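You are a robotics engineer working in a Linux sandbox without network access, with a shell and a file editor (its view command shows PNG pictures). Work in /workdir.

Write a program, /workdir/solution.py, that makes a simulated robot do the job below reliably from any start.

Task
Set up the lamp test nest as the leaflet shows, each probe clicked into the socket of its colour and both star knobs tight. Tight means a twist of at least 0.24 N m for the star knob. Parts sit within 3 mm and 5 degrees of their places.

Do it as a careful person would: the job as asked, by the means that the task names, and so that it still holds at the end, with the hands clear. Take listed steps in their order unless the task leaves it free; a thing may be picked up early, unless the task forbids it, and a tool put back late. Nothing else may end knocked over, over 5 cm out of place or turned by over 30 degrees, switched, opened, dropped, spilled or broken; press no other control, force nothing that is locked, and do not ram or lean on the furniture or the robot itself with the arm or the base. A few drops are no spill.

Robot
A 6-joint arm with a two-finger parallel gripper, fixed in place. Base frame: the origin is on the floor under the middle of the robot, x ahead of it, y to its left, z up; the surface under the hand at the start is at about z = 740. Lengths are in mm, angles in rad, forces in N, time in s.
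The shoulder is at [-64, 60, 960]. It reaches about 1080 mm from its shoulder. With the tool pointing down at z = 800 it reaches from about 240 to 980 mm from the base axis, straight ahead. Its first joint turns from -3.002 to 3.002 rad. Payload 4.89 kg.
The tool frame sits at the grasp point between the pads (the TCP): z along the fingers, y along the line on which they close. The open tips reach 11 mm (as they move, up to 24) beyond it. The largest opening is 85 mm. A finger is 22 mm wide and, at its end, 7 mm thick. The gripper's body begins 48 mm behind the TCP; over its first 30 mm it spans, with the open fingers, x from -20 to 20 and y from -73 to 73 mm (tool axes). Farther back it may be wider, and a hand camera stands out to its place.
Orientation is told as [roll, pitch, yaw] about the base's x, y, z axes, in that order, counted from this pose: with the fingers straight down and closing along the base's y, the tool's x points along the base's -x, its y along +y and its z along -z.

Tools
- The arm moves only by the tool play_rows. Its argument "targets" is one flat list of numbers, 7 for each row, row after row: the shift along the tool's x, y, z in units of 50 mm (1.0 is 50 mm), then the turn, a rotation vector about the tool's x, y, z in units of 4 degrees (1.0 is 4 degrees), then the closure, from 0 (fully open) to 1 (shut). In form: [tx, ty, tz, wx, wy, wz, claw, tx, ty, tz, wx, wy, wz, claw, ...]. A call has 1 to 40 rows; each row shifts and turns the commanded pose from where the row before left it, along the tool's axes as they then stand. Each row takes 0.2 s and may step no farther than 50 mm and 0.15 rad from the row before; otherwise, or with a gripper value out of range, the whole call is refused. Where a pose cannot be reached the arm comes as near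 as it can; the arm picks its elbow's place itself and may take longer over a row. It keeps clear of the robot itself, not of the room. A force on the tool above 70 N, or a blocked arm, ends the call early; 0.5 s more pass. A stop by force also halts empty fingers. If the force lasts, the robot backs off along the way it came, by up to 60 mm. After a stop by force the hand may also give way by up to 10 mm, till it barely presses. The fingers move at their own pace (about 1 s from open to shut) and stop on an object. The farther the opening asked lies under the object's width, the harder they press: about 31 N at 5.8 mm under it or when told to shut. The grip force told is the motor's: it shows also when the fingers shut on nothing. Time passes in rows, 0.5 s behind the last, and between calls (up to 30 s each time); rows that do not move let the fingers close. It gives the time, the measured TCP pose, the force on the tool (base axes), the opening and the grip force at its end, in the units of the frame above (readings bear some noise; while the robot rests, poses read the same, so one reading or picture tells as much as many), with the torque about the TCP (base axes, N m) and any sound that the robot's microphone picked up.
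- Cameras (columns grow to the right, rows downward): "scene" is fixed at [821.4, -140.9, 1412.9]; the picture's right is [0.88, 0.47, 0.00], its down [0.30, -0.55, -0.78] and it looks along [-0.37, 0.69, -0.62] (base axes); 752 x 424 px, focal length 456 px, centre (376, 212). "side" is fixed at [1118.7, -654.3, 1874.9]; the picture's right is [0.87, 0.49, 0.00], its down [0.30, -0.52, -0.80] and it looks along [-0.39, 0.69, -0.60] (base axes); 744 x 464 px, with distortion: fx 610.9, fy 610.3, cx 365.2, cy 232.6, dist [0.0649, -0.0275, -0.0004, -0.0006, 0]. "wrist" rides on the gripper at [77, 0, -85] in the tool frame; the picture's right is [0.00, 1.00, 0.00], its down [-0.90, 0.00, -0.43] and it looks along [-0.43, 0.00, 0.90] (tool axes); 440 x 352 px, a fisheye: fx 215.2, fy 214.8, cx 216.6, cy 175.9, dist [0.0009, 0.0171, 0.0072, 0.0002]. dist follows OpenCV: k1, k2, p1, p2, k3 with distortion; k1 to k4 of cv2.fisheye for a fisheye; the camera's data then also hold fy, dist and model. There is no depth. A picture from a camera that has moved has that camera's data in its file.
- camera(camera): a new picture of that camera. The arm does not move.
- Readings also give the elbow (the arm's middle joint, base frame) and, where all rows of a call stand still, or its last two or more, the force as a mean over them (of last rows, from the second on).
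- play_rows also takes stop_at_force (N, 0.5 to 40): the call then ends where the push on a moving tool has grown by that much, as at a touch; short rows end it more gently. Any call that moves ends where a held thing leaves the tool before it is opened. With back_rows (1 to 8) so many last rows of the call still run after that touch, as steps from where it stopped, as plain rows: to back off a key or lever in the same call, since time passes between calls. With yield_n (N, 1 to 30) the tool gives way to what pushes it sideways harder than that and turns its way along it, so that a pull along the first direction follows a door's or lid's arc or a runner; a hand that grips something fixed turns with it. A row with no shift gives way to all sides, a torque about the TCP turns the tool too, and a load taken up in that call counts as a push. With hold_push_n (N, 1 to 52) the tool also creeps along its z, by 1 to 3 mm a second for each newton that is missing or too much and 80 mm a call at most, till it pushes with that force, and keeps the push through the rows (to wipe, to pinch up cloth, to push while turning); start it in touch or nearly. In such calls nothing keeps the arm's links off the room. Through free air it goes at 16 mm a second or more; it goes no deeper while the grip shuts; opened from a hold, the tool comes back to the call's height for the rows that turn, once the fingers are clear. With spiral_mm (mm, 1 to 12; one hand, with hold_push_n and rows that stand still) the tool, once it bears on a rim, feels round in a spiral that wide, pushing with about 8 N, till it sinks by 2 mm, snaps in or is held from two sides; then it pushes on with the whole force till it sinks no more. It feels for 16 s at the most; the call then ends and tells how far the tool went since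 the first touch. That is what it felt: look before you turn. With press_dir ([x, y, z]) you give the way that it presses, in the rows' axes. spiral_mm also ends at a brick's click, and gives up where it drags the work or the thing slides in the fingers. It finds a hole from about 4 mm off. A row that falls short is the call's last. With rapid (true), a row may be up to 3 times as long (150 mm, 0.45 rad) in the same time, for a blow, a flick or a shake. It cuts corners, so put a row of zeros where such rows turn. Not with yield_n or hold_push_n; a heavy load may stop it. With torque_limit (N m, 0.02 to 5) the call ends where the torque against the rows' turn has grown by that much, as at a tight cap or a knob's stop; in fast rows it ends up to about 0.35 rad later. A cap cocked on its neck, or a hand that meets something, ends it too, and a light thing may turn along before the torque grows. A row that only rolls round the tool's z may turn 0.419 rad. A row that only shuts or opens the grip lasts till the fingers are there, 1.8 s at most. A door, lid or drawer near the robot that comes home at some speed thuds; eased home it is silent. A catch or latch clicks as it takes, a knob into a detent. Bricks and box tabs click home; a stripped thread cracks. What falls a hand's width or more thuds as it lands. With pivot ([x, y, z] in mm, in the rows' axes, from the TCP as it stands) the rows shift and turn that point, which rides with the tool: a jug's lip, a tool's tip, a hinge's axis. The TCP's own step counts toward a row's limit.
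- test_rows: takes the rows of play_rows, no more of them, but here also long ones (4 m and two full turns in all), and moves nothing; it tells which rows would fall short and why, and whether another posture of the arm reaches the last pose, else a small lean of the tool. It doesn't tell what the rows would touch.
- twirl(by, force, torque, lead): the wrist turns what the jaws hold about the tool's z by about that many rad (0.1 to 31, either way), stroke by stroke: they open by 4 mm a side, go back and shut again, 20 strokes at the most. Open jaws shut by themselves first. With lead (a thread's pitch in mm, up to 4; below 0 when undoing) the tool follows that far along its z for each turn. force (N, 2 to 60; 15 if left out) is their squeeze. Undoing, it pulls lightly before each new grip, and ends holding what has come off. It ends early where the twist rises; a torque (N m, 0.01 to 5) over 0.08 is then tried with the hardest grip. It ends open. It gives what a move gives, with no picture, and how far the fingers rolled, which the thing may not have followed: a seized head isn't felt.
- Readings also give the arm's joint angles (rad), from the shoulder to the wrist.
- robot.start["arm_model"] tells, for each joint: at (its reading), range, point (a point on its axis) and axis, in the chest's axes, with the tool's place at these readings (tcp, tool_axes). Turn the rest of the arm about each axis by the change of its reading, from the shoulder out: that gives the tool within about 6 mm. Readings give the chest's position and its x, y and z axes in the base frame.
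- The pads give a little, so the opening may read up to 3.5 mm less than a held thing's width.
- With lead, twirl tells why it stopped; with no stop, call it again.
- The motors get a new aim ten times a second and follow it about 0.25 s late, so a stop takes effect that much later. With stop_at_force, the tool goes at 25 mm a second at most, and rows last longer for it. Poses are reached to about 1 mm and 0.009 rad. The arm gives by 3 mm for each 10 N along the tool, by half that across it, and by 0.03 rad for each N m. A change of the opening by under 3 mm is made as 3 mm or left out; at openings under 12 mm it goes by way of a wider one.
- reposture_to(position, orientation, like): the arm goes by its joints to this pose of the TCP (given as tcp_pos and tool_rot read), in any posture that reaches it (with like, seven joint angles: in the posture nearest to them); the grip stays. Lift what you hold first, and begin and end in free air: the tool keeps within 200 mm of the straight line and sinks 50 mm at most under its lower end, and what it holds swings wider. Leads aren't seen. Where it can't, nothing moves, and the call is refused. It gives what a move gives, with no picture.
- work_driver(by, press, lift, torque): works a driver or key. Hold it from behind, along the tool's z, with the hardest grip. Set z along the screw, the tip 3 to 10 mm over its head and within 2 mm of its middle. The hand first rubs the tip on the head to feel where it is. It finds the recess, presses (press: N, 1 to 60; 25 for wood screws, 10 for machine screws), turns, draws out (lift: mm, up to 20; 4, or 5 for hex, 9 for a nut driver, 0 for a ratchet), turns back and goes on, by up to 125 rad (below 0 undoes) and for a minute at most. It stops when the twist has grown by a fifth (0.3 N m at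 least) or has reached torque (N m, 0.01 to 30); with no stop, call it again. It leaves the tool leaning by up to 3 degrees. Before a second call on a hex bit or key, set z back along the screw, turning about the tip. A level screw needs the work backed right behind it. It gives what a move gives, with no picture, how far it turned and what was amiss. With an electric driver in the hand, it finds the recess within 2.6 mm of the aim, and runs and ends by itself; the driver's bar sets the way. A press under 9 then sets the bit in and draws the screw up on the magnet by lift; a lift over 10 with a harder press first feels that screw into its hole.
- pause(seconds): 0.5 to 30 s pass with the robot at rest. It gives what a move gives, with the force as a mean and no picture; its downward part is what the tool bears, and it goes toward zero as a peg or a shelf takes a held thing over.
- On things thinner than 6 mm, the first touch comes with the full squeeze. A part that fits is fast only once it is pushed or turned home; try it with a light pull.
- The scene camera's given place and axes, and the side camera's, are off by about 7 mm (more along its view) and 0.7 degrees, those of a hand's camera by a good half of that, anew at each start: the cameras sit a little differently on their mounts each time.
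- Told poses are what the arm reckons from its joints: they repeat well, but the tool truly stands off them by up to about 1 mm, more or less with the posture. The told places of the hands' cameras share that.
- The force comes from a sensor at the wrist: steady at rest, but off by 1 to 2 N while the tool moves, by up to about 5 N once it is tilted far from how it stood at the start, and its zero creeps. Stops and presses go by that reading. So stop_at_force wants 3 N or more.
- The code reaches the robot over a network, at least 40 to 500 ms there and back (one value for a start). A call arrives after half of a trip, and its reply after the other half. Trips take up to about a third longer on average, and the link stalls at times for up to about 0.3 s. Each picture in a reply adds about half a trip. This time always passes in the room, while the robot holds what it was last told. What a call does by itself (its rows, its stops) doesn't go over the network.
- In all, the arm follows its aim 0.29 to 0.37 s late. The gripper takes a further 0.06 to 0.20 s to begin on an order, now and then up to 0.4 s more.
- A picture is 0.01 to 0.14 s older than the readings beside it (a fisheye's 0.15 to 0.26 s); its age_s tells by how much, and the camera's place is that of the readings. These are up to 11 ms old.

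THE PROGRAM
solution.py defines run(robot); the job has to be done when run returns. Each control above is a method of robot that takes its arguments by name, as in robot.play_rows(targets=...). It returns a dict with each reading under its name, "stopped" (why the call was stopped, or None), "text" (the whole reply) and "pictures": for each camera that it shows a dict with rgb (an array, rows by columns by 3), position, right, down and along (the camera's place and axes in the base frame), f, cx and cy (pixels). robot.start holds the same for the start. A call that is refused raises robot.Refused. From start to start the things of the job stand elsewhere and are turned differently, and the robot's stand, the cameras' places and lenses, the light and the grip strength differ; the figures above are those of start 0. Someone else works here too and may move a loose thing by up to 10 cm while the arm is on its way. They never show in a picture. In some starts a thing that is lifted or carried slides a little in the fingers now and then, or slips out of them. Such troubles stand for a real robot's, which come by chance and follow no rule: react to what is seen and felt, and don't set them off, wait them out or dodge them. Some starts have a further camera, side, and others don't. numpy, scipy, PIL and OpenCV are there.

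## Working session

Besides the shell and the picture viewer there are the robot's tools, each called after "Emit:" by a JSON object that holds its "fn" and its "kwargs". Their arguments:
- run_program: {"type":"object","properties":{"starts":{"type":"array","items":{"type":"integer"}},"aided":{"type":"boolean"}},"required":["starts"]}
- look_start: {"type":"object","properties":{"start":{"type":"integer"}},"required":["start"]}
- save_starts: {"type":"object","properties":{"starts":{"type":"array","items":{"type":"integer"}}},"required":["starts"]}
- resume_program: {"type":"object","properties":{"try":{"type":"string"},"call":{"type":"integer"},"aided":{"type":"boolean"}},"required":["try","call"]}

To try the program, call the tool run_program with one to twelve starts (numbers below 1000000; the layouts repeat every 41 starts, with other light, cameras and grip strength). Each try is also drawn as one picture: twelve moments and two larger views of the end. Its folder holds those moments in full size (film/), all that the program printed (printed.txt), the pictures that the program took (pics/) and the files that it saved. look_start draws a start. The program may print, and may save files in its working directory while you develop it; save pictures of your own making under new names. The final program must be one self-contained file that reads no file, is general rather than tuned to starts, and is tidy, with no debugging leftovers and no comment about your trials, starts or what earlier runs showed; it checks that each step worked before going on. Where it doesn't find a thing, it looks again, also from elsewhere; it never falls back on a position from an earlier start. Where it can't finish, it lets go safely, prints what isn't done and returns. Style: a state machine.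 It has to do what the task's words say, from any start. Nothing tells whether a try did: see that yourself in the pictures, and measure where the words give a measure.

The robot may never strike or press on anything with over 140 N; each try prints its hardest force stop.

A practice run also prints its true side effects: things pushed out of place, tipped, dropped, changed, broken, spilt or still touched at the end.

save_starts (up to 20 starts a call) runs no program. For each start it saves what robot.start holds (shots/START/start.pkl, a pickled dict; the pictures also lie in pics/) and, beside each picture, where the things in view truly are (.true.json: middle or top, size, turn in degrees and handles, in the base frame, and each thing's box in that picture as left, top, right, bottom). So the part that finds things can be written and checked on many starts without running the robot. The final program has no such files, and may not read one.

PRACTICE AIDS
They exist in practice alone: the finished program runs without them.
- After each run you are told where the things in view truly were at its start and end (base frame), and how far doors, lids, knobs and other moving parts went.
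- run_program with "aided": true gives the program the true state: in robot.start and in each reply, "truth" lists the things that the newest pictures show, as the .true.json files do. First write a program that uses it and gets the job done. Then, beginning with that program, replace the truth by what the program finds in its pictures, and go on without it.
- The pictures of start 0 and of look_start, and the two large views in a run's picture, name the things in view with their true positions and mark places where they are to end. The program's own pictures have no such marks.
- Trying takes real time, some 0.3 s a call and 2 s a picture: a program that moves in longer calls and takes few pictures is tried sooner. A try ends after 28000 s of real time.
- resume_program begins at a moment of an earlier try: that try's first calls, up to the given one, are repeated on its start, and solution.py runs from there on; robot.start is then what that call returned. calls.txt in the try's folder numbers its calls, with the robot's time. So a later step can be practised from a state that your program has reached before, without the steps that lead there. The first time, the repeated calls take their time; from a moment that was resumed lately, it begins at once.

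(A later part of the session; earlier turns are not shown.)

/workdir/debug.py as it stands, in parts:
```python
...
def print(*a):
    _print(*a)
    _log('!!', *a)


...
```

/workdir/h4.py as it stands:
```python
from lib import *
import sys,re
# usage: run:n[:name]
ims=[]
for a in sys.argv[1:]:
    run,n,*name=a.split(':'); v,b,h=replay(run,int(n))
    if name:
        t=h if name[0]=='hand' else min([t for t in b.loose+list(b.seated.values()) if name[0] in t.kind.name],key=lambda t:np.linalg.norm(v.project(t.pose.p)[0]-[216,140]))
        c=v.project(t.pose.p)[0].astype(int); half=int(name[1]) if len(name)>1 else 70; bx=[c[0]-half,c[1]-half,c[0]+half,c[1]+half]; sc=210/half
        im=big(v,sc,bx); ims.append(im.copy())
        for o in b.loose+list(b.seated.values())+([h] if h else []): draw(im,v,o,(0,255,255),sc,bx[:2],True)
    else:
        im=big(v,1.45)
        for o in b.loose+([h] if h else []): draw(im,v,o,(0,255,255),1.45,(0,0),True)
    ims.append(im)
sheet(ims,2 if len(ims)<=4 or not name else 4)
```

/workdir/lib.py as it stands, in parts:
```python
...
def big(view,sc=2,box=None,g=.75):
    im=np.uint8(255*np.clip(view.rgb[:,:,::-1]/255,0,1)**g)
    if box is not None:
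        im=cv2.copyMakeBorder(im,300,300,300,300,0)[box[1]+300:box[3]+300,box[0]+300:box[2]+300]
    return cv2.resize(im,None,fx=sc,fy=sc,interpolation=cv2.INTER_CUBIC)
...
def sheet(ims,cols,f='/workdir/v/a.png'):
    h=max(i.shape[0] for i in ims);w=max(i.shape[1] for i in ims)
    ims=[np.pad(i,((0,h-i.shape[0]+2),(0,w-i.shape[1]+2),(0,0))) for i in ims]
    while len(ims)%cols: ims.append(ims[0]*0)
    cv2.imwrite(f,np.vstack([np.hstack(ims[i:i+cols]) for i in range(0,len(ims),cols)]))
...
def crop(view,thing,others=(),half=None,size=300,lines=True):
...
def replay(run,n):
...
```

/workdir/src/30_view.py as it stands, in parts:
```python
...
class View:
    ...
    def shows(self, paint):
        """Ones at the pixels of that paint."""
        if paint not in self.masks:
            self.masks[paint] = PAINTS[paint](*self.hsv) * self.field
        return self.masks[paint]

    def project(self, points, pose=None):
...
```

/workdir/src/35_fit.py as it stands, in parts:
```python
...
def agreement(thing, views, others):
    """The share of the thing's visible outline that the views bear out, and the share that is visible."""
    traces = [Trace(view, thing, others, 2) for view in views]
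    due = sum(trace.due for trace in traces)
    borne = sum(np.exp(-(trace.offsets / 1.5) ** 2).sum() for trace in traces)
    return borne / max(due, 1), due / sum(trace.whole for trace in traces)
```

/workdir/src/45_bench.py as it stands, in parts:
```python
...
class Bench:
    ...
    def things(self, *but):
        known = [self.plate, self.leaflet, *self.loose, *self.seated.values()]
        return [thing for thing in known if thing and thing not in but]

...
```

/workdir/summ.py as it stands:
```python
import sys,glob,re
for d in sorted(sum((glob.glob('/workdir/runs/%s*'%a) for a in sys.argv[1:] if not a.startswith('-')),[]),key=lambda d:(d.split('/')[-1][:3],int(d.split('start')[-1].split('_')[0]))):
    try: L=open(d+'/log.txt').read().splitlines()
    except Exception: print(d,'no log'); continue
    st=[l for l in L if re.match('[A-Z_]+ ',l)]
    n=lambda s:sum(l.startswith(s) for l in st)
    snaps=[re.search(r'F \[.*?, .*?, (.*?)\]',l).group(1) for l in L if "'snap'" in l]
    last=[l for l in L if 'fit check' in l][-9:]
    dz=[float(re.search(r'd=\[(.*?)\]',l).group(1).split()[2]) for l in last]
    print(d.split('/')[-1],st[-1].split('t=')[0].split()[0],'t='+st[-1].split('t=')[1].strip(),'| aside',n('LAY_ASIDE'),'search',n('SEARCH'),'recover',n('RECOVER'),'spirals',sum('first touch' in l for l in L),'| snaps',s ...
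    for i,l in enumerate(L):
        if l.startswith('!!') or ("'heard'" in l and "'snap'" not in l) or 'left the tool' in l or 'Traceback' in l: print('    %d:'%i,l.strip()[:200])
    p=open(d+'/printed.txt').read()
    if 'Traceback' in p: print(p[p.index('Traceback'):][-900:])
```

Emit:
{"fn": "run_program", "kwargs": {"starts": [1045,1046,1047,1048,1050,1051,1053,1054,1055,1056,1057,1058], "aided": true}}

```text
start 1045: the program ran to its end; ended at 1079 s after 399 calls; force stops 0; side effects: none; picture: runs/020_start1045/film.png
truly, at the start (base frame, mm): rest post middle [346.0, 855.0, 759.0], turned 55.0 degrees; nest jaw middle [848.0, 424.0, 765.0], turned -18.0 degrees; rest post middle [491.0, 749.0, 759.0], turned 36.0 degrees; nest jaw middle [709.0, 327.0, 765.0], turned 45.0 degrees; blue test probe middle [268.0, 679.0, 747.0], turned 158.0 degrees; yellow test probe middle [659.0, 540.0, 747.0], turned 80.0 degrees; green test probe middle [300.0, 803.0, 747.0], turned -64.0 degrees; star knob middle [902.0, 308.0, 751.0], turned -68.0 degrees; star knob middle [742.0, 508.0, 751.0], turned 40.0 degrees
truly, at the end (base frame, mm): rest post middle [585.0, 441.0, 776.0], turned 133.0 degrees; nest jaw middle [651.0, 410.0, 781.0], turned 135.0 degrees; rest post middle [512.0, 515.0, 776.0], turned 65.0 degrees; nest jaw middle [480.0, 580.0, 781.0], turned -45.0 degrees; blue test probe middle [561.0, 539.0, 778.0], turned -121.0 degrees; yellow test probe middle [586.0, 515.0, 778.0], turned -138.0 degrees; green test probe middle [610.0, 490.0, 778.0], turned -145.0 degrees; star knob middle [665.0, 396.0, 779.0], turned -49.0 degrees; star knob middle [467.0, 594.0, 779.0], turned 86.0 degrees; probe rack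 middle [407.0, 682.0, 752.0], turned -45.0 degrees; leaflet middle [715.0, 759.0, 873.0], turned -50.0 degrees; post rack middle [343.0, 746.0, 752.0], turned -45.0 degrees
Setback in bring: the arm was stopped on its way: stopped in row 4: the held thing left the tool; the commanded pose is now the measured one
Setback in bring: the arm was stopped on its way: stopped in row 20: the held thing left the tool; the commanded pose is now the measured one
Setback in bring: the arm was stopped on its way: stopped in row 5: the held thing left the tool; the commanded pose is now the measured one
Setback in bring: the arm was stopped on its way: stopped in row 8: the held thing left the tool; the commanded pose is now the measured one
The nest is set up.

start 1046: the program ran to its end; ended at 1531 s after 699 calls; force stops 1, the hardest at 70 N; side effects: none; picture: runs/020_start1046/film.png
truly, at the start (base frame, mm): rest post middle [130.0, 641.0, 759.0], turned -30.0 degrees; nest jaw middle [701.0, 191.0, 765.0], turned -29.0 degrees; rest post middle [470.0, 614.0, 759.0], turned -78.0 degrees; nest jaw middle [713.0, 389.0, 765.0], turned -175.0 degrees; blue test probe middle [280.0, 822.0, 747.0], turned 151.0 degrees; yellow test probe middle [348.0, 609.0, 747.0], turned -157.0 degrees; green test probe middle [392.0, 421.0, 747.0], turned -65.0 degrees; star knob middle [824.0, 202.0, 751.0], turned 49.0 degrees; star knob middle [476.0, 271.0, 751.0], turned 44.0 degrees; leaflet middle [684.0, 667.0, 873.0], turned -42.0 degrees; probe rack middle [301.0, 647.0, 752.0], turned -45.0 degrees
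truly, at the end (base frame, mm): rest post middle [480.0, 406.0, 776.0], turned -4.0 degrees; nest jaw middle [545.0, 375.0, 781.0], turned 135.0 degrees; rest post middle [406.0, 480.0, 776.0], turned -33.0 degrees; nest jaw middle [374.0, 544.0, 781.0], turned -45.0 degrees; blue test probe middle [455.0, 503.0, 778.0], turned -132.0 degrees; yellow test probe middle [479.0, 479.0, 778.0], turned -162.0 degrees; green test probe middle [503.0, 455.0, 778.0], turned -138.0 degrees; star knob middle [587.0, 192.0, 756.0], turned 30.0 degrees; star knob middle [361.0, 559.0, 779.0], turned 81.0 degrees; grey stock bin middle [1068.0, 318.0, 775.0], turned -49.0 degrees; leaflet middle [684.0, 667.0, 873.0], turned -42.0 degrees
Setback in bring: the arm was stopped on its way: stopped in row 19: the held thing left the tool; the commanded pose is now the measured one
Setback in bring: the arm was stopped on its way: stopped in row 5: the held thing left the tool; the commanded pose is now the measured one
Setback in bring: the arm was stopped on its way: stopped in row 5: the held thing left the tool; the commanded pose is now the measured one
The star knob is not where it was.
The star knob is not where it was.
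The star knob is not where it was.
The star knob is not where it was.
The star knob is not where it was.
The star knob is not where it was.
The star knob is not where it was.
The star knob is not where it was.
The star knob is not where it was.
The star knob is not where it was.
The star knob is not where it was.
The star knob is not where it was.
The star knob is not where it was.
Not done: the star knob at -140 mm along the plate
Not done: the star knob at +140 mm along the plate

start 1047: the program ran to its end; ended at 937 s after 315 calls; force stops 0; side effects: none; picture: runs/020_start1047/film.png
truly, at the start (base frame, mm): rest post middle [333.0, 600.0, 759.0], turned 58.0 degrees; nest jaw middle [793.0, 318.0, 765.0], turned -174.0 degrees; rest post middle [532.0, 672.0, 759.0], turned -44.0 degrees; nest jaw middle [872.0, 232.0, 765.0], turned 52.0 degrees; blue test probe middle [380.0, 816.0, 747.0], turned 51.0 degrees; yellow test probe middle [592.0, 367.0, 747.0], turned -123.0 degrees; green test probe middle [601.0, 566.0, 747.0], turned -24.0 degrees; star knob middle [678.0, 191.0, 751.0], turned -36.0 degrees; star knob middle [726.0, 136.0, 751.0], turned -170.0 degrees; post rack middle [378.0, 711.0, 752.0], turned -45.0 degrees; probe rack middle [442.0, 647.0, 752.0], turned -45.0 degrees
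truly, at the end (base frame, mm): rest post middle [621.0, 406.0, 776.0], turned 88.0 degrees; nest jaw middle [516.0, 544.0, 781.0], turned -45.0 degrees; rest post middle [547.0, 480.0, 776.0], turned -14.0 degrees; nest jaw middle [686.0, 374.0, 781.0], turned 135.0 degrees; blue test probe middle [597.0, 503.0, 779.0], turned 40.0 degrees; yellow test probe middle [621.0, 479.0, 778.0], turned 177.0 degrees; green test probe middle [645.0, 455.0, 778.0], turned -144.0 degrees; star knob middle [502.0, 559.0, 779.0], turned 10.0 degrees; star knob middle [700.0, 361.0, 779.0], turned -162.0 degrees; probe rack middle [442.0, 647.0, 752.0], turned -45.0 degrees; leaflet middle [819.0, 553.0, 873.0], turned -42.0 degrees; post rack middle [378.0, 711.0, 752.0], turned -45.0 degrees
Setback in pick: the blue probe is no longer where it was
The blue probe is not where it was.
The nest is set up.

start 1048: the program ran to its end; ended at 1014 s after 355 calls; force stops 0; side effects: none; picture: runs/020_start1048/film.png
truly, at the start (base frame, mm): rest post middle [319.0, 801.0, 759.0], turned -73.0 degrees; nest jaw middle [750.0, 487.0, 765.0], turned -105.0 degrees; rest post middle [236.0, 631.0, 759.0], turned -127.0 degrees; nest jaw middle [754.0, 234.0, 765.0], turned 116.0 degrees; blue test probe middle [550.0, 706.0, 747.0], turned 46.0 degrees; yellow test probe middle [521.0, 410.0, 747.0], turned 12.0 degrees; green test probe middle [295.0, 832.0, 747.0], turned -138.0 degrees; star knob middle [507.0, 330.0, 751.0], turned 101.0 degrees; star knob middle [934.0, 172.0, 751.0], turned 7.0 degrees
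truly, at the end (base frame, mm): rest post middle [586.0, 442.0, 776.0], turned -43.0 degrees; nest jaw middle [480.0, 580.0, 781.0], turned -45.0 degrees; rest post middle [512.0, 515.0, 776.0], turned 53.0 degrees; nest jaw middle [651.0, 411.0, 781.0], turned 135.0 degrees; blue test probe middle [561.0, 539.0, 778.0], turned -66.0 degrees; yellow test probe middle [585.0, 515.0, 778.0], turned -149.0 degrees; green test probe middle [609.0, 491.0, 778.0], turned -124.0 degrees; star knob middle [665.0, 396.0, 779.0], turned 124.0 degrees; star knob middle [466.0, 594.0, 779.0], turned 46.0 degrees; probe rack middle [412.0, 682.0, 752.0], turned -34.0 degrees; leaflet middle [805.0, 693.0, 873.0], turned -49.0 degrees; post rack middle [269.0, 689.0, 752.0], turned -46.0 degrees
Setback in pick: the fingers closed to 0.0 mm, not on the blue probe
The blue probe is not where it was.
Setback in pick: the fingers closed to 40.0 mm, not on the star knob
Setback in pick: the fingers closed to 0.0 mm, not on the star knob
Setback in pick: the star knob is no longer where it was
The star knob is not where it was.
The nest is set up.

start 1050: the program ran to its end; ended at 851 s after 285 calls; force stops 0; side effects: none; picture: runs/020_start1050/film.png
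truly, at the start (base frame, mm): rest post middle [588.0, 609.0, 759.0], turned -147.0 degrees; nest jaw middle [780.0, 418.0, 765.0], turned 138.0 degrees; rest post middle [544.0, 593.0, 759.0], turned 21.0 degrees; nest jaw middle [851.0, 186.0, 765.0], turned -13.0 degrees; blue test probe middle [363.0, 508.0, 747.0], turned 24.0 degrees; yellow test probe middle [406.0, 747.0, 747.0], turned 4.0 degrees; green test probe middle [403.0, 424.0, 747.0], turned 131.0 degrees; star knob middle [497.0, 381.0, 751.0], turned 151.0 degrees; star knob middle [573.0, 215.0, 751.0], turned 133.0 degrees; probe rack middle [407.0, 612.0, 752.0], turned -45.0 degrees; post rack middle [343.0, 675.0, 752.0], turned -45.0 degrees
truly, at the end (base frame, mm): rest post middle [586.0, 371.0, 776.0], turned -116.0 degrees; nest jaw middle [480.0, 509.0, 781.0], turned -45.0 degrees; rest post middle [512.0, 444.0, 776.0], turned 51.0 degrees; nest jaw middle [651.0, 339.0, 781.0], turned 135.0 degrees; blue test probe middle [561.0, 468.0, 778.0], turned -149.0 degrees; yellow test probe middle [585.0, 444.0, 778.0], turned -139.0 degrees; green test probe middle [609.0, 420.0, 778.0], turned -135.0 degrees; star knob middle [467.0, 523.0, 779.0], turned 142.0 degrees; star knob middle [665.0, 325.0, 779.0], turned 140.0 degrees; probe rack middle [407.0, 612.0, 752.0], turned -45.0 degrees; leaflet middle [723.0, 709.0, 873.0], turned -43.0 degrees; post rack middle [343.0, 675.0, 752.0], turned -45.0 degrees
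The nest is set up.

start 1051: the program ran to its end; ended at 961 s after 278 calls; force stops 0; side effects: none; picture: runs/020_start1051/film.png
truly, at the start (base frame, mm): rest post middle [359.0, 799.0, 759.0], turned 2.0 degrees; nest jaw middle [736.0, 396.0, 765.0], turned 39.0 degrees; rest post middle [183.0, 655.0, 759.0], turned 99.0 degrees; nest jaw middle [523.0, 297.0, 765.0], turned -79.0 degrees; blue test probe middle [340.0, 680.0, 747.0], turned -176.0 degrees; yellow test probe middle [602.0, 526.0, 747.0], turned 66.0 degrees; green test probe middle [393.0, 779.0, 747.0], turned 14.0 degrees; star knob middle [659.0, 273.0, 751.0], turned 157.0 degrees; star knob middle [774.0, 97.0, 751.0], turned -92.0 degrees; post rack middle [256.0, 679.0, 752.0], turned -44.0 degrees; probe rack middle [371.0, 647.0, 752.0], turned -45.0 degrees
truly, at the end (base frame, mm): rest post middle [477.0, 479.0, 776.0], turned 31.0 degrees; nest jaw middle [616.0, 375.0, 781.0], turned 135.0 degrees; rest post middle [550.0, 406.0, 776.0], turned 130.0 degrees; nest jaw middle [446.0, 545.0, 781.0], turned -45.0 degrees; blue test probe middle [526.0, 503.0, 778.0], turned -142.0 degrees; yellow test probe middle [550.0, 479.0, 778.0], turned -150.0 degrees; green test probe middle [574.0, 456.0, 778.0], turned -121.0 degrees; star knob middle [431.0, 559.0, 779.0], turned -167.0 degrees; star knob middle [629.0, 361.0, 779.0], turned -79.0 degrees; probe rack middle [371.0, 647.0, 752.0], turned -45.0 degrees; leaflet middle [691.0, 705.0, 873.0], turned -41.0 degrees; post rack middle [256.0, 679.0, 752.0], turned -44.0 degrees
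The nest is set up.

start 1053: the program ran to its end; ended at 1014 s after 331 calls; force stops 0; side effects: none; picture: runs/020_start1053/film.png
truly, at the start (base frame, mm): rest post middle [341.0, 509.0, 759.0], turned -152.0 degrees; nest jaw middle [775.0, 171.0, 765.0], turned 56.0 degrees; rest post middle [420.0, 422.0, 759.0], turned 112.0 degrees; nest jaw middle [754.0, 339.0, 765.0], turned -37.0 degrees; blue test probe middle [601.0, 614.0, 747.0], turned -79.0 degrees; yellow test probe middle [624.0, 516.0, 747.0], turned -86.0 degrees; green test probe middle [390.0, 751.0, 747.0], turned -121.0 degrees; star knob middle [684.0, 310.0, 751.0], turned 157.0 degrees; star knob middle [917.0, 309.0, 751.0], turned -175.0 degrees
truly, at the end (base frame, mm): rest post middle [550.0, 406.0, 776.0], turned -123.0 degrees; nest jaw middle [615.0, 375.0, 781.0], turned 135.0 degrees; rest post middle [477.0, 480.0, 776.0], turned 142.0 degrees; nest jaw middle [445.0, 545.0, 781.0], turned -45.0 degrees; blue test probe middle [526.0, 504.0, 778.0], turned -159.0 degrees; yellow test probe middle [550.0, 480.0, 778.0], turned -138.0 degrees; green test probe middle [574.0, 455.0, 778.0], turned -145.0 degrees; star knob middle [431.0, 559.0, 779.0], turned -165.0 degrees; star knob middle [629.0, 361.0, 779.0], turned -166.0 degrees; probe rack middle [371.0, 647.0, 752.0], turned -45.0 degrees; leaflet middle [756.0, 663.0, 873.0], turned -40.0 degrees; post rack middle [307.0, 711.0, 752.0], turned -45.0 degrees
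The nest is set up.

start 1054: the program ran to its end; ended at 919 s after 299 calls; force stops 0; side effects: none; picture: runs/020_start1054/film.png
truly, at the start (base frame, mm): rest post middle [334.0, 797.0, 759.0], turned 12.0 degrees; nest jaw middle [630.0, 111.0, 765.0], turned 20.0 degrees; rest post middle [257.0, 556.0, 759.0], turned -142.0 degrees; nest jaw middle [549.0, 289.0, 765.0], turned -55.0 degrees; blue test probe middle [625.0, 475.0, 747.0], turned 45.0 degrees; yellow test probe middle [521.0, 655.0, 747.0], turned 2.0 degrees; green test probe middle [413.0, 785.0, 747.0], turned -12.0 degrees; star knob middle [891.0, 276.0, 751.0], turned -118.0 degrees; star knob middle [755.0, 170.0, 751.0], turned 28.0 degrees; probe rack middle [371.0, 647.0, 752.0], turned -45.0 degrees; post rack middle [307.0, 711.0, 752.0], turned -45.0 degrees; leaflet middle [709.0, 666.0, 873.0], turned -44.0 degrees
truly, at the end (base frame, mm): rest post middle [550.0, 406.0, 776.0], turned 41.0 degrees; nest jaw middle [615.0, 375.0, 781.0], turned 134.0 degrees; rest post middle [476.0, 479.0, 776.0], turned -63.0 degrees; nest jaw middle [445.0, 545.0, 781.0], turned -45.0 degrees; blue test probe middle [526.0, 504.0, 778.0], turned 130.0 degrees; yellow test probe middle [550.0, 479.0, 778.0], turned -159.0 degrees; green test probe middle [574.0, 456.0, 778.0], turned -152.0 degrees; star knob middle [629.0, 361.0, 779.0], turned -104.0 degrees; star knob middle [431.0, 559.0, 779.0], turned 74.0 degrees; probe rack middle [371.0, 647.0, 752.0], turned -45.0 degrees; leaflet middle [709.0, 666.0, 873.0], turned -44.0 degrees; post rack middle [307.0, 711.0, 752.0], turned -45.0 degrees
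Setback in pick: the rest post is no longer where it was
The rest post is not where it was.
The nest is set up.

start 1055: the program ran to its end; ended at 928 s after 317 calls; force stops 0; side effects: none; picture: runs/020_start1055/film.png
truly, at the start (base frame, mm): rest post middle [400.0, 605.0, 759.0], turned -14.0 degrees; nest jaw middle [1002.0, 333.0, 765.0], turned -131.0 degrees; rest post middle [496.0, 635.0, 759.0], turned -153.0 degrees; nest jaw middle [561.0, 355.0, 765.0], turned -77.0 degrees; blue test probe middle [456.0, 564.0, 747.0], turned 149.0 degrees; yellow test probe middle [453.0, 509.0, 747.0], turned 87.0 degrees; green test probe middle [576.0, 822.0, 747.0], turned -163.0 degrees; star knob middle [893.0, 365.0, 751.0], turned 24.0 degrees; star knob middle [781.0, 511.0, 751.0], turned 95.0 degrees; post rack middle [414.0, 746.0, 752.0], turned -45.0 degrees; probe rack middle [529.0, 744.0, 752.0], turned -37.0 degrees
truly, at the end (base frame, mm): rest post middle [656.0, 441.0, 776.0], turned 16.0 degrees; nest jaw middle [721.0, 410.0, 781.0], turned 134.0 degrees; rest post middle [583.0, 515.0, 776.0], turned -123.0 degrees; nest jaw middle [551.0, 580.0, 781.0], turned -45.0 degrees; blue test probe middle [632.0, 539.0, 778.0], turned -160.0 degrees; yellow test probe middle [656.0, 515.0, 778.0], turned -145.0 degrees; green test probe middle [680.0, 491.0, 778.0], turned -122.0 degrees; star knob middle [735.0, 396.0, 779.0], turned 56.0 degrees; star knob middle [537.0, 594.0, 779.0], turned 135.0 degrees; probe rack middle [529.0, 744.0, 752.0], turned -37.0 degrees; leaflet middle [888.0, 667.0, 873.0], turned -43.0 degrees; post rack middle [414.0, 746.0, 752.0], turned -45.0 degrees
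The nest is set up.

start 1056: the program ran to its end; ended at 951 s after 307 calls; force stops 0; side effects: none; picture: runs/020_start1056/film.png
truly, at the start (base frame, mm): rest post middle [309.0, 551.0, 759.0], turned 109.0 degrees; nest jaw middle [778.0, 169.0, 765.0], turned 43.0 degrees; rest post middle [437.0, 429.0, 759.0], turned -80.0 degrees; nest jaw middle [971.0, 384.0, 765.0], turned -161.0 degrees; blue test probe middle [639.0, 528.0, 747.0], turned -83.0 degrees; yellow test probe middle [471.0, 601.0, 747.0], turned 170.0 degrees; green test probe middle [525.0, 344.0, 747.0], turned -150.0 degrees; star knob middle [716.0, 235.0, 751.0], turned -107.0 degrees; star knob middle [580.0, 255.0, 751.0], turned 106.0 degrees
truly, at the end (base frame, mm): rest post middle [586.0, 371.0, 776.0], turned 139.0 degrees; nest jaw middle [480.0, 510.0, 781.0], turned -45.0 degrees; rest post middle [512.0, 444.0, 776.0], turned -66.0 degrees; nest jaw middle [650.0, 340.0, 781.0], turned 137.0 degrees; blue test probe middle [561.0, 468.0, 778.0], turned -159.0 degrees; yellow test probe middle [585.0, 444.0, 778.0], turned -159.0 degrees; green test probe middle [609.0, 420.0, 778.0], turned -158.0 degrees; star knob middle [665.0, 326.0, 779.0], turned -100.0 degrees; star knob middle [466.0, 523.0, 779.0], turned 141.0 degrees; probe rack middle [406.0, 612.0, 752.0], turned -45.0 degrees; leaflet middle [793.0, 621.0, 873.0], turned -36.0 degrees; post rack middle [343.0, 675.0, 752.0], turned -45.0 degrees
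The nest is set up.

start 1057: the program ran to its end; ended at 1074 s after 311 calls; force stops 0; side effects: none; picture: runs/020_start1057/film.png
truly, at the start (base frame, mm): rest post middle [390.0, 601.0, 759.0], turned -2.0 degrees; nest jaw middle [741.0, 327.0, 765.0], turned 133.0 degrees; rest post middle [217.0, 646.0, 759.0], turned -127.0 degrees; nest jaw middle [728.0, 100.0, 765.0], turned -126.0 degrees; blue test probe middle [394.0, 425.0, 747.0], turned 94.0 degrees; yellow test probe middle [598.0, 560.0, 747.0], turned -126.0 degrees; green test probe middle [423.0, 646.0, 757.0], turned 91.0 degrees; star knob middle [702.0, 447.0, 751.0], turned 90.0 degrees; star knob middle [840.0, 305.0, 751.0], turned 56.0 degrees
truly, at the end (base frame, mm): rest post middle [476.0, 479.0, 776.0], turned -130.0 degrees; nest jaw middle [445.0, 545.0, 781.0], turned -45.0 degrees; rest post middle [550.0, 406.0, 776.0], turned -96.0 degrees; nest jaw middle [615.0, 375.0, 781.0], turned 135.0 degrees; blue test probe middle [526.0, 504.0, 778.0], turned -145.0 degrees; yellow test probe middle [550.0, 480.0, 778.0], turned -160.0 degrees; green test probe middle [574.0, 456.0, 778.0], turned -145.0 degrees; star knob middle [431.0, 559.0, 779.0], turned 126.0 degrees; star knob middle [629.0, 361.0, 779.0], turned 62.0 degrees; probe rack middle [463.0, 692.0, 752.0], turned -51.0 degrees; leaflet middle [807.0, 606.0, 873.0], turned -47.0 degrees; post rack middle [246.0, 651.0, 752.0], turned -6.0 degrees
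The rest post is not where it was.
The nest is set up.

start 1058: the program ran to its end; ended at 895 s after 308 calls; force stops 1, the hardest at 70 N; side effects: none; picture: runs/020_start1058/film.png
truly, at the start (base frame, mm): rest post middle [342.0, 668.0, 759.0], turned 128.0 degrees; nest jaw middle [560.0, 298.0, 765.0], turned 83.0 degrees; rest post middle [588.0, 756.0, 759.0], turned -5.0 degrees; nest jaw middle [678.0, 606.0, 765.0], turned -130.0 degrees; blue test probe middle [392.0, 782.0, 750.0], turned -77.0 degrees; yellow test probe middle [266.0, 735.0, 747.0], turned -33.0 degrees; green test probe middle [624.0, 653.0, 747.0], turned -43.0 degrees; star knob middle [684.0, 295.0, 751.0], turned -100.0 degrees; star knob middle [864.0, 419.0, 751.0], turned 169.0 degrees
truly, at the end (base frame, mm): rest post middle [476.0, 621.0, 776.0], turned -103.0 degrees; nest jaw middle [616.0, 516.0, 781.0], turned 135.0 degrees; rest post middle [550.0, 548.0, 776.0], turned 144.0 degrees; nest jaw middle [446.0, 686.0, 781.0], turned -45.0 degrees; blue test probe middle [526.0, 645.0, 778.0], turned -161.0 degrees; yellow test probe middle [550.0, 621.0, 778.0], turned -134.0 degrees; green test probe middle [574.0, 597.0, 778.0], turned -137.0 degrees; star knob middle [431.0, 700.0, 779.0], turned -63.0 degrees; star knob middle [629.0, 502.0, 779.0], turned -139.0 degrees; probe rack middle [408.0, 827.0, 752.0], turned -65.0 degrees; leaflet middle [775.0, 764.0, 873.0], turned -44.0 degrees; post rack middle [308.0, 852.0, 752.0], turned -45.0 degrees
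Setback in lay_aside: the arm was stopped on its way: stopped in row 17: the held thing left the tool; the commanded pose is now the measured one
The rest post is not where it was.
The nest is set up.
```

```bash
cd /workdir; python3 summ.py 020 | grep -v "Setback in [bl]" | cut -c1-200 | head -70
```

```text
020_start1045 FINISH t=1075 cpu=60 wall=766 | aside 3 search 1 recover 4 spirals 3 | snaps ['17.9', '15.7', '22.0'] | dz [-0.5, 0.0, -1.3, -1.0, -0.6, -1.1, -1.1, 0.7, 0.2]
    115: r 180.5 [292.2, 668.3, 870.8] F [0.0, -0.6, -1.0] M [0.11, 0.08, -0.03] o 0.0 26.7 stopped in row 4: the held thing left the tool; the commanded pose is  {}
    238: r 403.6 [537.3, 527.8, 870.4] F [-0.1, 0.5, -0.9] M [-0.1, 0.04, 0.03] o 0.0 29.1 stopped in row 20: the held thing left the tool; the commanded pose is {}
    275: r 495.4 [573.5, 272.7, 870.5] F [0.0, -0.3, -1.4] M [0.08, 0.16, 0.02] o 0.0 29.1 stopped in row 5: the held thing left the tool; the commanded pose is  {}
    369: r 654.0 [616.7, 547.1, 871.1] F [0.3, 0.4, -0.1] M [-0.05, 0.07, -0.01] o 0.0 25.6 stopped in row 8: the held thing left the tool; the commanded pose is  {'heard': 'thud'}
    429: !! The nest is set up.
020_start1046 FINISH t=1524 cpu=115 wall=1017 | aside 3 search 18 recover 3 spirals 3 | snaps ['21.9', '21.9', '2.0'] | dz [-1.0, -1.1, -1.2, -1.1, -0.6, -1.1, -1.1, -0.1, -0.1]
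    225: r 382.2 [479.7, 406.1, 823.1] F [-0.1, 0.2, 0.7] M [-0.02, -0.03, 0.01] o 0.0 22.3 stopped in row 19: the held thing left the tool; the commanded pose is {}
    262: r 446.0 [667.3, 393.6, 869.6] F [-0.2, -0.3, 0.3] M [0.06, -0.03, -0.01] o 0.4 1.3 stopped in row 5: the held thing left the tool; the commanded pose is  {}
    346: r 778.0 [790.9, 222.1, 870.4] F [-0.3, -0.1, 0.3] M [0.03, -0.03, -0.01] o 0.0 26.2 stopped in row 5: the held thing left the tool; the commanded pose is  {}
    365: !! The star knob is not where it was.
    398: !! The star knob is not where it was.
    425: !! The star knob is not where it was.
    446: !! The star knob is not where it was.
    486: !! The star knob is not where it was.
    525: !! The star knob is not where it was.
    546: !! The star knob is not where it was.
    567: !! The star knob is not where it was.
    604: !! The star knob is not where it was.
    640: !! The star knob is not where it was.
    667: !! The star knob is not where it was.
    693: !! The star knob is not where it was.
    715: !! The star knob is not where it was.
    747: !! Not done: the star knob at -140 mm along the plate
    748: !! Not done: the star knob at +140 mm along the plate
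020_start1047 FINISH t=932 cpu=37 wall=633 | aside 2 search 0 recover 1 spirals 3 | snaps ['20.1', '12.0', '23.6'] | dz [-0.0, 0.7, -0.8, 0.8, -0.1, -0.5, -0.7, 1.1, 0.9]
    107: !! Setback in pick: the blue probe is no longer where it was
    114: !! The blue probe is not where it was.
    339: !! The nest is set up.
020_start1048 FINISH t=1010 cpu=50 wall=692 | aside 1 search 1 recover 4 spirals 4 | snaps ['17.5', '29.2', '26.4'] | dz [-0.2, 0.2, -1.1, -0.4, 0.3, -0.9, -0.7, 1.3, 0.4]
    119: !! Setback in pick: the fingers closed to 0.0 mm, not on the blue probe
    126: !! The blue probe is not where it was.
    317: !! Setback in pick: the fingers closed to 40.0 mm, not on the star knob
    330: r 539.5 [352.1, 631.3, 774.7] F [2.6, 0.5, -0.8] M [0.01, 0.27, 0.13] o 0.0 29.5 stopped in row 1: the held thing left the tool; the commanded pose is  {}
    331: !! Setback in pick: the fingers closed to 0.0 mm, not on the star knob
    342: !! Setback in pick: the star knob is no longer where it was
    351: !! The star knob is not where it was.
    427: !! The nest is set up.
020_start1050 FINISH t=847 cpu=38 wall=622 | aside 1 search 0 recover 0 spirals 3 | snaps ['22.6', '14.8', '25.3'] | dz [-0.4, -0.0, -1.7, -1.8, -1.0, -1.4, -1.3, 0.2, 0.1]
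    325: !! The nest is set up.
020_start1051 FINISH t=956 cpu=38 wall=640 | aside 1 search 0 recover 0 spirals 3 | snaps ['23.2', '15.7', '8.7'] | dz [-0.3, 0.3, -1.1, -0.5, -0.2, -0.6, -1.0, 0.6, 0.8]
    325: !! The nest is set up.
020_start1053 FINISH t=1009 cpu=37 wall=661 | aside 4 search 0 recover 0 spirals 3 | snaps ['22.7', '25.4', '17.0'] | dz [0.5, 0.4, -0.4, 0.0, -0.0, -0.2, -0.5, 1.5, 1.2]
    347: !! The nest is set up.
020_start1054 FINISH t=915 cpu=41 wall=622 | aside 1 search 0 recover 1 spirals 3 | snaps ['20.5', '18.8', '22.8'] | dz [-1.0, -0.2, -1.5, -1.4, -0.9, -1.3, -1.0, 0.1, 0.6]
    182: !! Setback in pick: the rest post is no longer where it was
    189: !! The rest post is not where it was.
    339: !! The nest is set up.
020_start1055 FINISH t=924 cpu=39 wall=636 | aside 3 search 0 recover 0 spirals 3 | snaps ['16.8', '20.7', '20.9'] | dz [0.5, 0.4, -0.6, -0.2, -0.0, -0.4, -0.5, 0.9, 0.9]
    356: !! The nest is set up.
020_start1056 FINISH t=946 cpu=34 wall=660 | aside 2 search 0 recover 0 spirals 4 | snaps ['25.3', '25.3', '18.3'] | dz [-0.4, -0.5, -0.8, -1.2, -1.0, -0.9, -1.0, 0.3, 0.6]
    323: !! The nest is set up.
020_start1057 FINISH t=1069 cpu=41 wall=713 | aside 2 search 0 recover 0 spirals 5 | snaps ['21.3', '21.6', '18.7'] | dz [-0.3, -0.2, -1.5, -1.4, -0.4, -1.2, -1.1, 0.4, 1.0]
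    197: !! The rest post is not where it was.
    354: !! The nest is set up.
020_start1058 FINISH t=892 cpu=44 wall=666 | aside 2 search 0 recover 1 spirals 4 | snaps ['19.1', '20.1', '2.4'] | dz [-0.7, -0.1, -1.2, -0.9, -0.6, -1.0, -0.9, 0.7, 0.5]
    118: r 138.8 [360.9, 557.1, 869.6] F [0.7, 0.0, -0.2] M [-0.01, 0.08, 0.02] o 0.0 24.6 stopped in row 17: the held thing left the tool; the commanded pose is {}
    197: !! The rest post is not where it was.
    352: !! The nest is set up.
```

```bash
cd /workdir; n=$(grep -n "left the tool" runs/020_start1046/log.txt | tail -1 | cut -d: -f1); sed -n "$((n-8)),$((n+62))p" runs/020_start1046/log.txt | cut -c1-190
```

```text
INSPECT star knob t=759 cpu=43 wall=555 
      rated #80 star knob [(0.88, 1.0), (0.44, -0.0), (0.43, 0.0), (0.31, -1.0)]
PLAN star knob t=766 cpu=43 wall=559 
PICK star knob t=766 cpu=43 wall=559 at [824.8 203.3 752.1] tilt 0 | grasp c0.4 lean 0 o48 w34 | put c0.0 lean 0 o48 bring
   fit pick star knob #81 d=[ 0.2 -0.4  0. ] rot=[-0.  -0.  -0.1] agree 0.84 vis 0.50
   truth pick star knob true-expected [-0.8 -1.3 -1.1] true-fit [-1.  -1.  -1.1] tilt 0 fit 0.0 exp 0.0 yaw 49.0 fit -0.1
BRING star knob t=776 cpu=44 wall=564 
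     r 778.0 [790.9, 222.1, 870.4] F [-0.3, -0.1, 0.3] M [0.03, -0.03, -0.01] o 0.0 26.2 stopped in row 5: the held thing left the tool; the commanded pose is  {}
!! Setback in bring: the arm was stopped on its way: stopped in row 5: the held thing left the tool; the commanded pose is now the measured one
RECOVER star knob t=778 cpu=44 wall=565 
      rated #83 probe rack [(0.7, 1.0), (0.7, 1.0)]
   found probe rack 0.703025837046997
      rated #83 star knob [(0.71, -1.0), (0.41, -0.0), (0.35, 1.0)]
   found star knob 0.7059414259501369
CHOOSE star knob t=787 cpu=44 wall=569 
INSPECT star knob t=787 cpu=44 wall=569 
      rated #85 star knob [(0.74, -1.0), (0.4, -0.0), (0.25, 1.0)]
PLAN star knob t=792 cpu=44 wall=573 
PICK star knob t=792 cpu=45 wall=573 at [826.5 152.2 751.8] tilt 180 | grasp c1.5 lean 35 o48 w34 | put c2.4 lean 55 o48 lay_aside
   fit pick star knob #86 d=[-0.1 -0.2  0. ] rot=[-0.  -0.   0.3] agree 0.78 vis 0.44
   truth pick star knob true-expected [-1.3 -0.1 -0.8] true-fit [-1.  -0.2 -0.9] tilt 180 fit 180.0 exp 180.0 yaw -45.0 fit -119.7
LAY_ASIDE star knob t=804 cpu=45 wall=579 
     r 813.3 [579.6, 205.0, 766.6] F [-0.3, 0.9, 3.0] M [0.21, 0.09, -0.05] o 32.8 32.6 stopped in row 10: the force on the tool changed by as much as was ask {}
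INSPECT star knob t=818 cpu=45 wall=590 
      rated #88 star knob [(0.28, 0.0), (0.19, 1.0), (0.12, -0.0)]
      rated #88 star knob [(0.22, 1.0), (0.18, -0.0), (0.08, -0.0)]
!! The star knob is not where it was.
CHOOSE star knob t=824 cpu=45 wall=594 
SEARCH star knob t=824 cpu=45 wall=594 
      rated #94 probe rack [(0.32, 1.0), (0.32, 1.0)]
      rated #94 probe rack [(0.79, 1.0), (0.79, 1.0)]
      rated #94 probe rack [(0.33, 1.0), (0.33, 1.0)]
      rated #94 probe rack [(0.42, 1.0), (0.42, 1.0)]
      rated #94 probe rack [(0.22, 1.0), (0.22, 1.0)]
      rated #94 probe rack [(0.34, 1.0), (0.34, 1.0)]
      rated #94 probe rack [(0.23, 1.0), (0.23, 1.0)]
   found probe rack 0.7877405005414857
      rated #94 post rack [(0.77, 1.0), (0.77, 1.0)]
      rated #94 star knob [(0.29, 0.0), (0.24, -0.0)]
      rated #94 star knob [(0.05, 1.0), (-0.57, -1.0), (-233.93, -0.0), (-349.01, 0.0)]
      rated #94 star knob [(0.13, 1.0), (-0.06, -0.0), (-0.22, 0.0)]
      rated #94 star knob [(0.17, -0.0), (0.08, 1.0), (-0.08, 0.0)]
      rated #94 star knob [(0.3, 1.0), (0.09, -0.0), (0.06, 0.0)]
      rated #94 star knob [(0.65, -0.0), (0.51, 0.0), (0.42, 1.0), (0.1, -1.0)]
      rated #94 star knob [(0.15, 1.0), (0.07, -0.0), (-0.0, 0.0)]
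      rated #94 star knob [(0.31, 1.0), (0.09, -0.0), (0.08, 0.0)]
   found star knob 0.6494393957924617
CHOOSE star knob t=846 cpu=49 wall=609 
INSPECT star knob t=846 cpu=49 wall=609 
      rated #96 probe rack [(0.4, 1.0), (0.4, 1.0)]
      rated #96 probe rack [(0.21, 1.0), (0.21, 1.0)]
      rated #96 post rack [(0.33, 1.0), (0.33, 1.0)]
      rated #96 post rack [(0.26, 1.0), (0.26, 1.0)]
      rated #96 star knob [(0.11, 1.0), (0.08, 0.0), (0.07, 0.0), (-0.11, -1.0)]
      rated #96 star knob [(0.05, 1.0), (0.01, -0.0), (-0.05, -1.0), (-0.06, 0.0)]
      rated #96 star knob [(0.13, 1.0), (0.12, 0.0), (-0.09, -1.0), (-0.1, -0.0)]
      rated #96 star knob [(0.07, 1.0), (0.04, -0.0), (-0.05, 0.0)]
      rated #96 star knob [(0.04, 1.0), (0.03, -0.0), (-0.13, -0.0)]
      rated #96 star knob [(0.1, 1.0), (0.0, 0.0), (-0.03, -0.0)]
!! The star knob is not where it was.
CHOOSE star knob t=857 cpu=51 wall=615 
SEARCH star knob t=857 cpu=51 wall=615 
      rated #102 probe rack [(0.82, 1.0), (0.82, 1.0)]
      rated #102 post rack [(0.8, 1.0), (0.8, 1.0)]
      rated #102 star knob [(0.43, -0.0), (0.26, 0.0)]
      rated #102 star knob [(0.12, 1.0), (-0.53, -1.0), (-274.09, 0.0), (-427.14, 0.0)]
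      rated #102 star knob [(0.15, 1.0), (-0.17, -0.0), (-0.36, -0.0), (-0.83, -1.0)]
      rated #102 star knob [(0.15, 1.0), (0.13, -0.0), (0.07, -0.0)]
      rated #102 star knob [(0.25, 1.0), (0.14, -0.0), (0.14, -0.0)]
      rated #102 star knob [(0.68, -0.0), (0.59, 0.0), (0.19, 1.0), (0.1, -1.0)]
      rated #102 star knob [(0.2, 1.0), (0.09, -0.0), (0.07, 0.0)]
```

```bash
cd /workdir; python3 h4.py 020_start1046:83 020_start1046:84 020_start1046:87 020_start1046:88 020_start1046:95 020_start1046:96; python3 - <<'E'
from lib import *
for n in (82,84,88,96,104):
    v,b,h=replay('020_start1046',n); print(n,[(t.kind.name,t.pose.p.round(),round(t.pose.R[2,2],1)) for t in b.loose]); 
v,b,h=replay('020_start1046',88); print([(t['name'],t['centre'],t['tilt'],t['yaw'],t.get('size')) for t in v.truth if 'knob' in t['name']])
E
```

```text
82 [('post rack', array([237., 712., 740.]), np.float64(1.0)), ('probe rack', array([300., 649., 740.]), np.float64(1.0))]
84 [('post rack', array([237., 712., 740.]), np.float64(1.0)), ('probe rack', array([1050.,  274.,  740.]), np.float64(1.0)), ('star knob', array([827., 152., 752.]), np.float64(-1.0))]
88 [('post rack', array([237., 712., 740.]), np.float64(1.0)), ('probe rack', array([1050.,  274.,  740.]), np.float64(1.0)), ('star knob', array([587., 192., 757.]), np.float64(0.0))]
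96 [('post rack', array([237., 712., 741.]), np.float64(1.0)), ('probe rack', array([301., 648., 741.]), np.float64(1.0)), ('star knob', array([ 726., -208.,  757.]), np.float64(-0.0))]
104 [('post rack', array([238., 711., 741.]), np.float64(1.0)), ('probe rack', array([301., 648., 740.]), np.float64(1.0)), ('star knob', array([ 725., -207.,  757.]), np.float64(-0.0))]
[('star knob', [587.0, 192.0, 756.0], 90, 30.0, [34.0, 34.0, 23.0]), ('star knob', [361.0, 559.0, 779.0], 0, 81.0, [34.0, 34.0, 23.0])]
```

View /workdir/v/a.png

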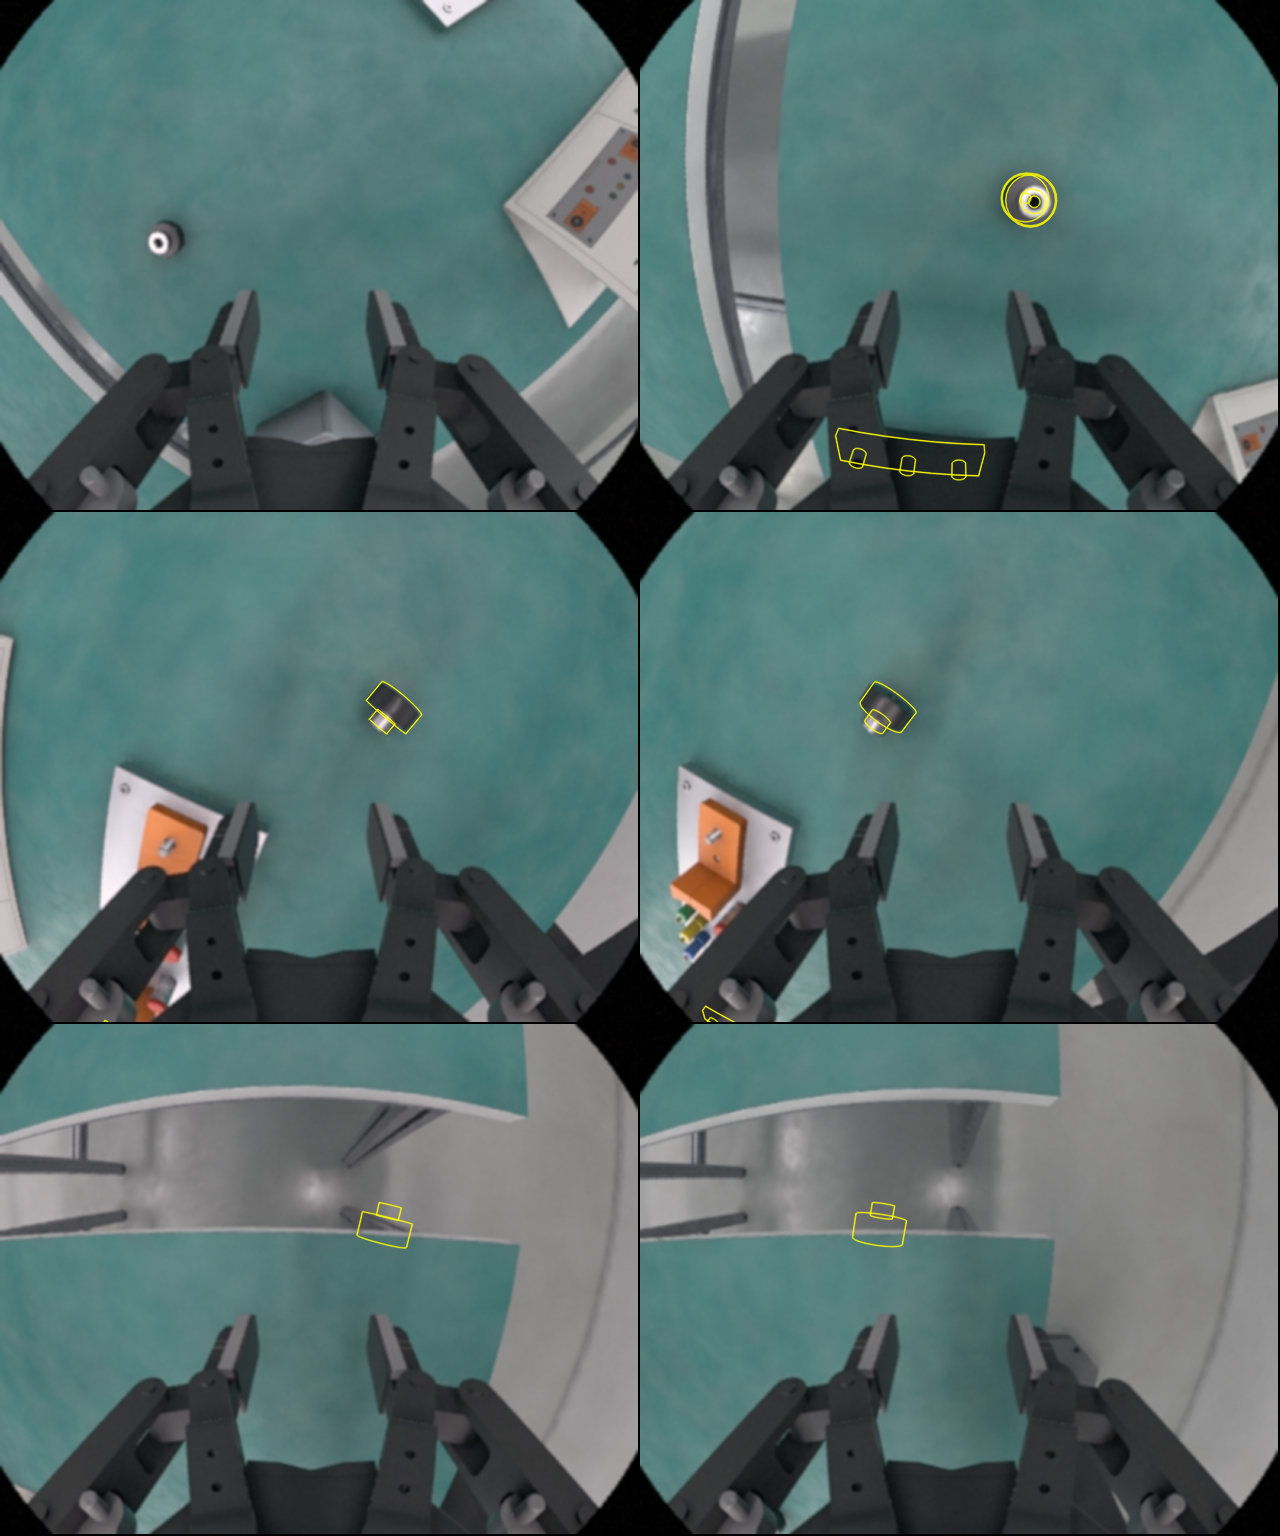

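```bash
cd /workdir; cat > t12.py <<'E'
from lib import *
ims=[]
def show(run,n,name,half=32):
    v,b,h=replay(run,n); t=[t for t in b.loose if name in t.kind.name][0]
    c=v.project(t.pose.p)[0].astype(int); bx=[c[0]-half,c[1]-half,c[0]+half,c[1]+half]; sc=300/(2*half)
    ims.append(big(v,sc,bx)); ims.append(crop(v,t,b.things(t),half))
    m=np.dstack([v.shows('white'),v.shows('mat'),v.shows('black')])[bx[1]:bx[3],bx[0]:bx[2]]
    ims.append(cv2.resize(np.uint8(m*255),(300,300),interpolation=0))
    s=np.uint8(np.clip(v.hsv[1][bx[1]:bx[3],bx[0]:bx[2]]*500,0,255)); ims.append(cv2.resize(np.dstack([s]*3),(300,300),interpolation=0))
    print(agreement(t,[v],b.things(t)), v.rgb[c[1],c[0]-22:c[0]+24:3].round().astype(int).tolist())
show('020_start1046',87,'knob'); show('020_start1046',88,'knob'); show('020_start1046',85,'knob')
sheet(ims,4)
E
python3 t12.py
```

```text
(np.float64(0.46408432839466357), np.float64(0.7980769230769231)) [[47, 80, 78], [41, 68, 67], [37, 60, 59], [33, 55, 55], [38, 52, 52], [52, 56, 57], [67, 65, 68], [65, 62, 65], [76, 71, 74], [52, 49, 51], [37, 36, 39], [39, 38, 40], [44, 42, 44], [37, 39, 42], [53, 74, 74], [62, 96, 95]]
(np.float64(0.20584301809009325), np.float64(0.7669902912621359)) [[62, 103, 100], [60, 100, 97], [59, 96, 93], [44, 60, 59], [52, 52, 54], [68, 65, 68], [73, 68, 70], [54, 51, 54], [61, 58, 61], [77, 72, 74], [68, 65, 67], [38, 38, 41], [21, 30, 30], [18, 36, 35], [36, 61, 59], [48, 79, 77]]
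(np.float64(0.7944961214390047), np.float64(0.5)) [[49, 77, 76], [48, 71, 70], [54, 57, 60], [143, 138, 142], [202, 198, 203], [135, 133, 136], [3, 7, 8], [4, 6, 7], [72, 71, 74], [200, 195, 200], [108, 106, 110], [48, 48, 50], [52, 51, 54], [45, 48, 50], [33, 51, 51], [40, 67, 66]]
```

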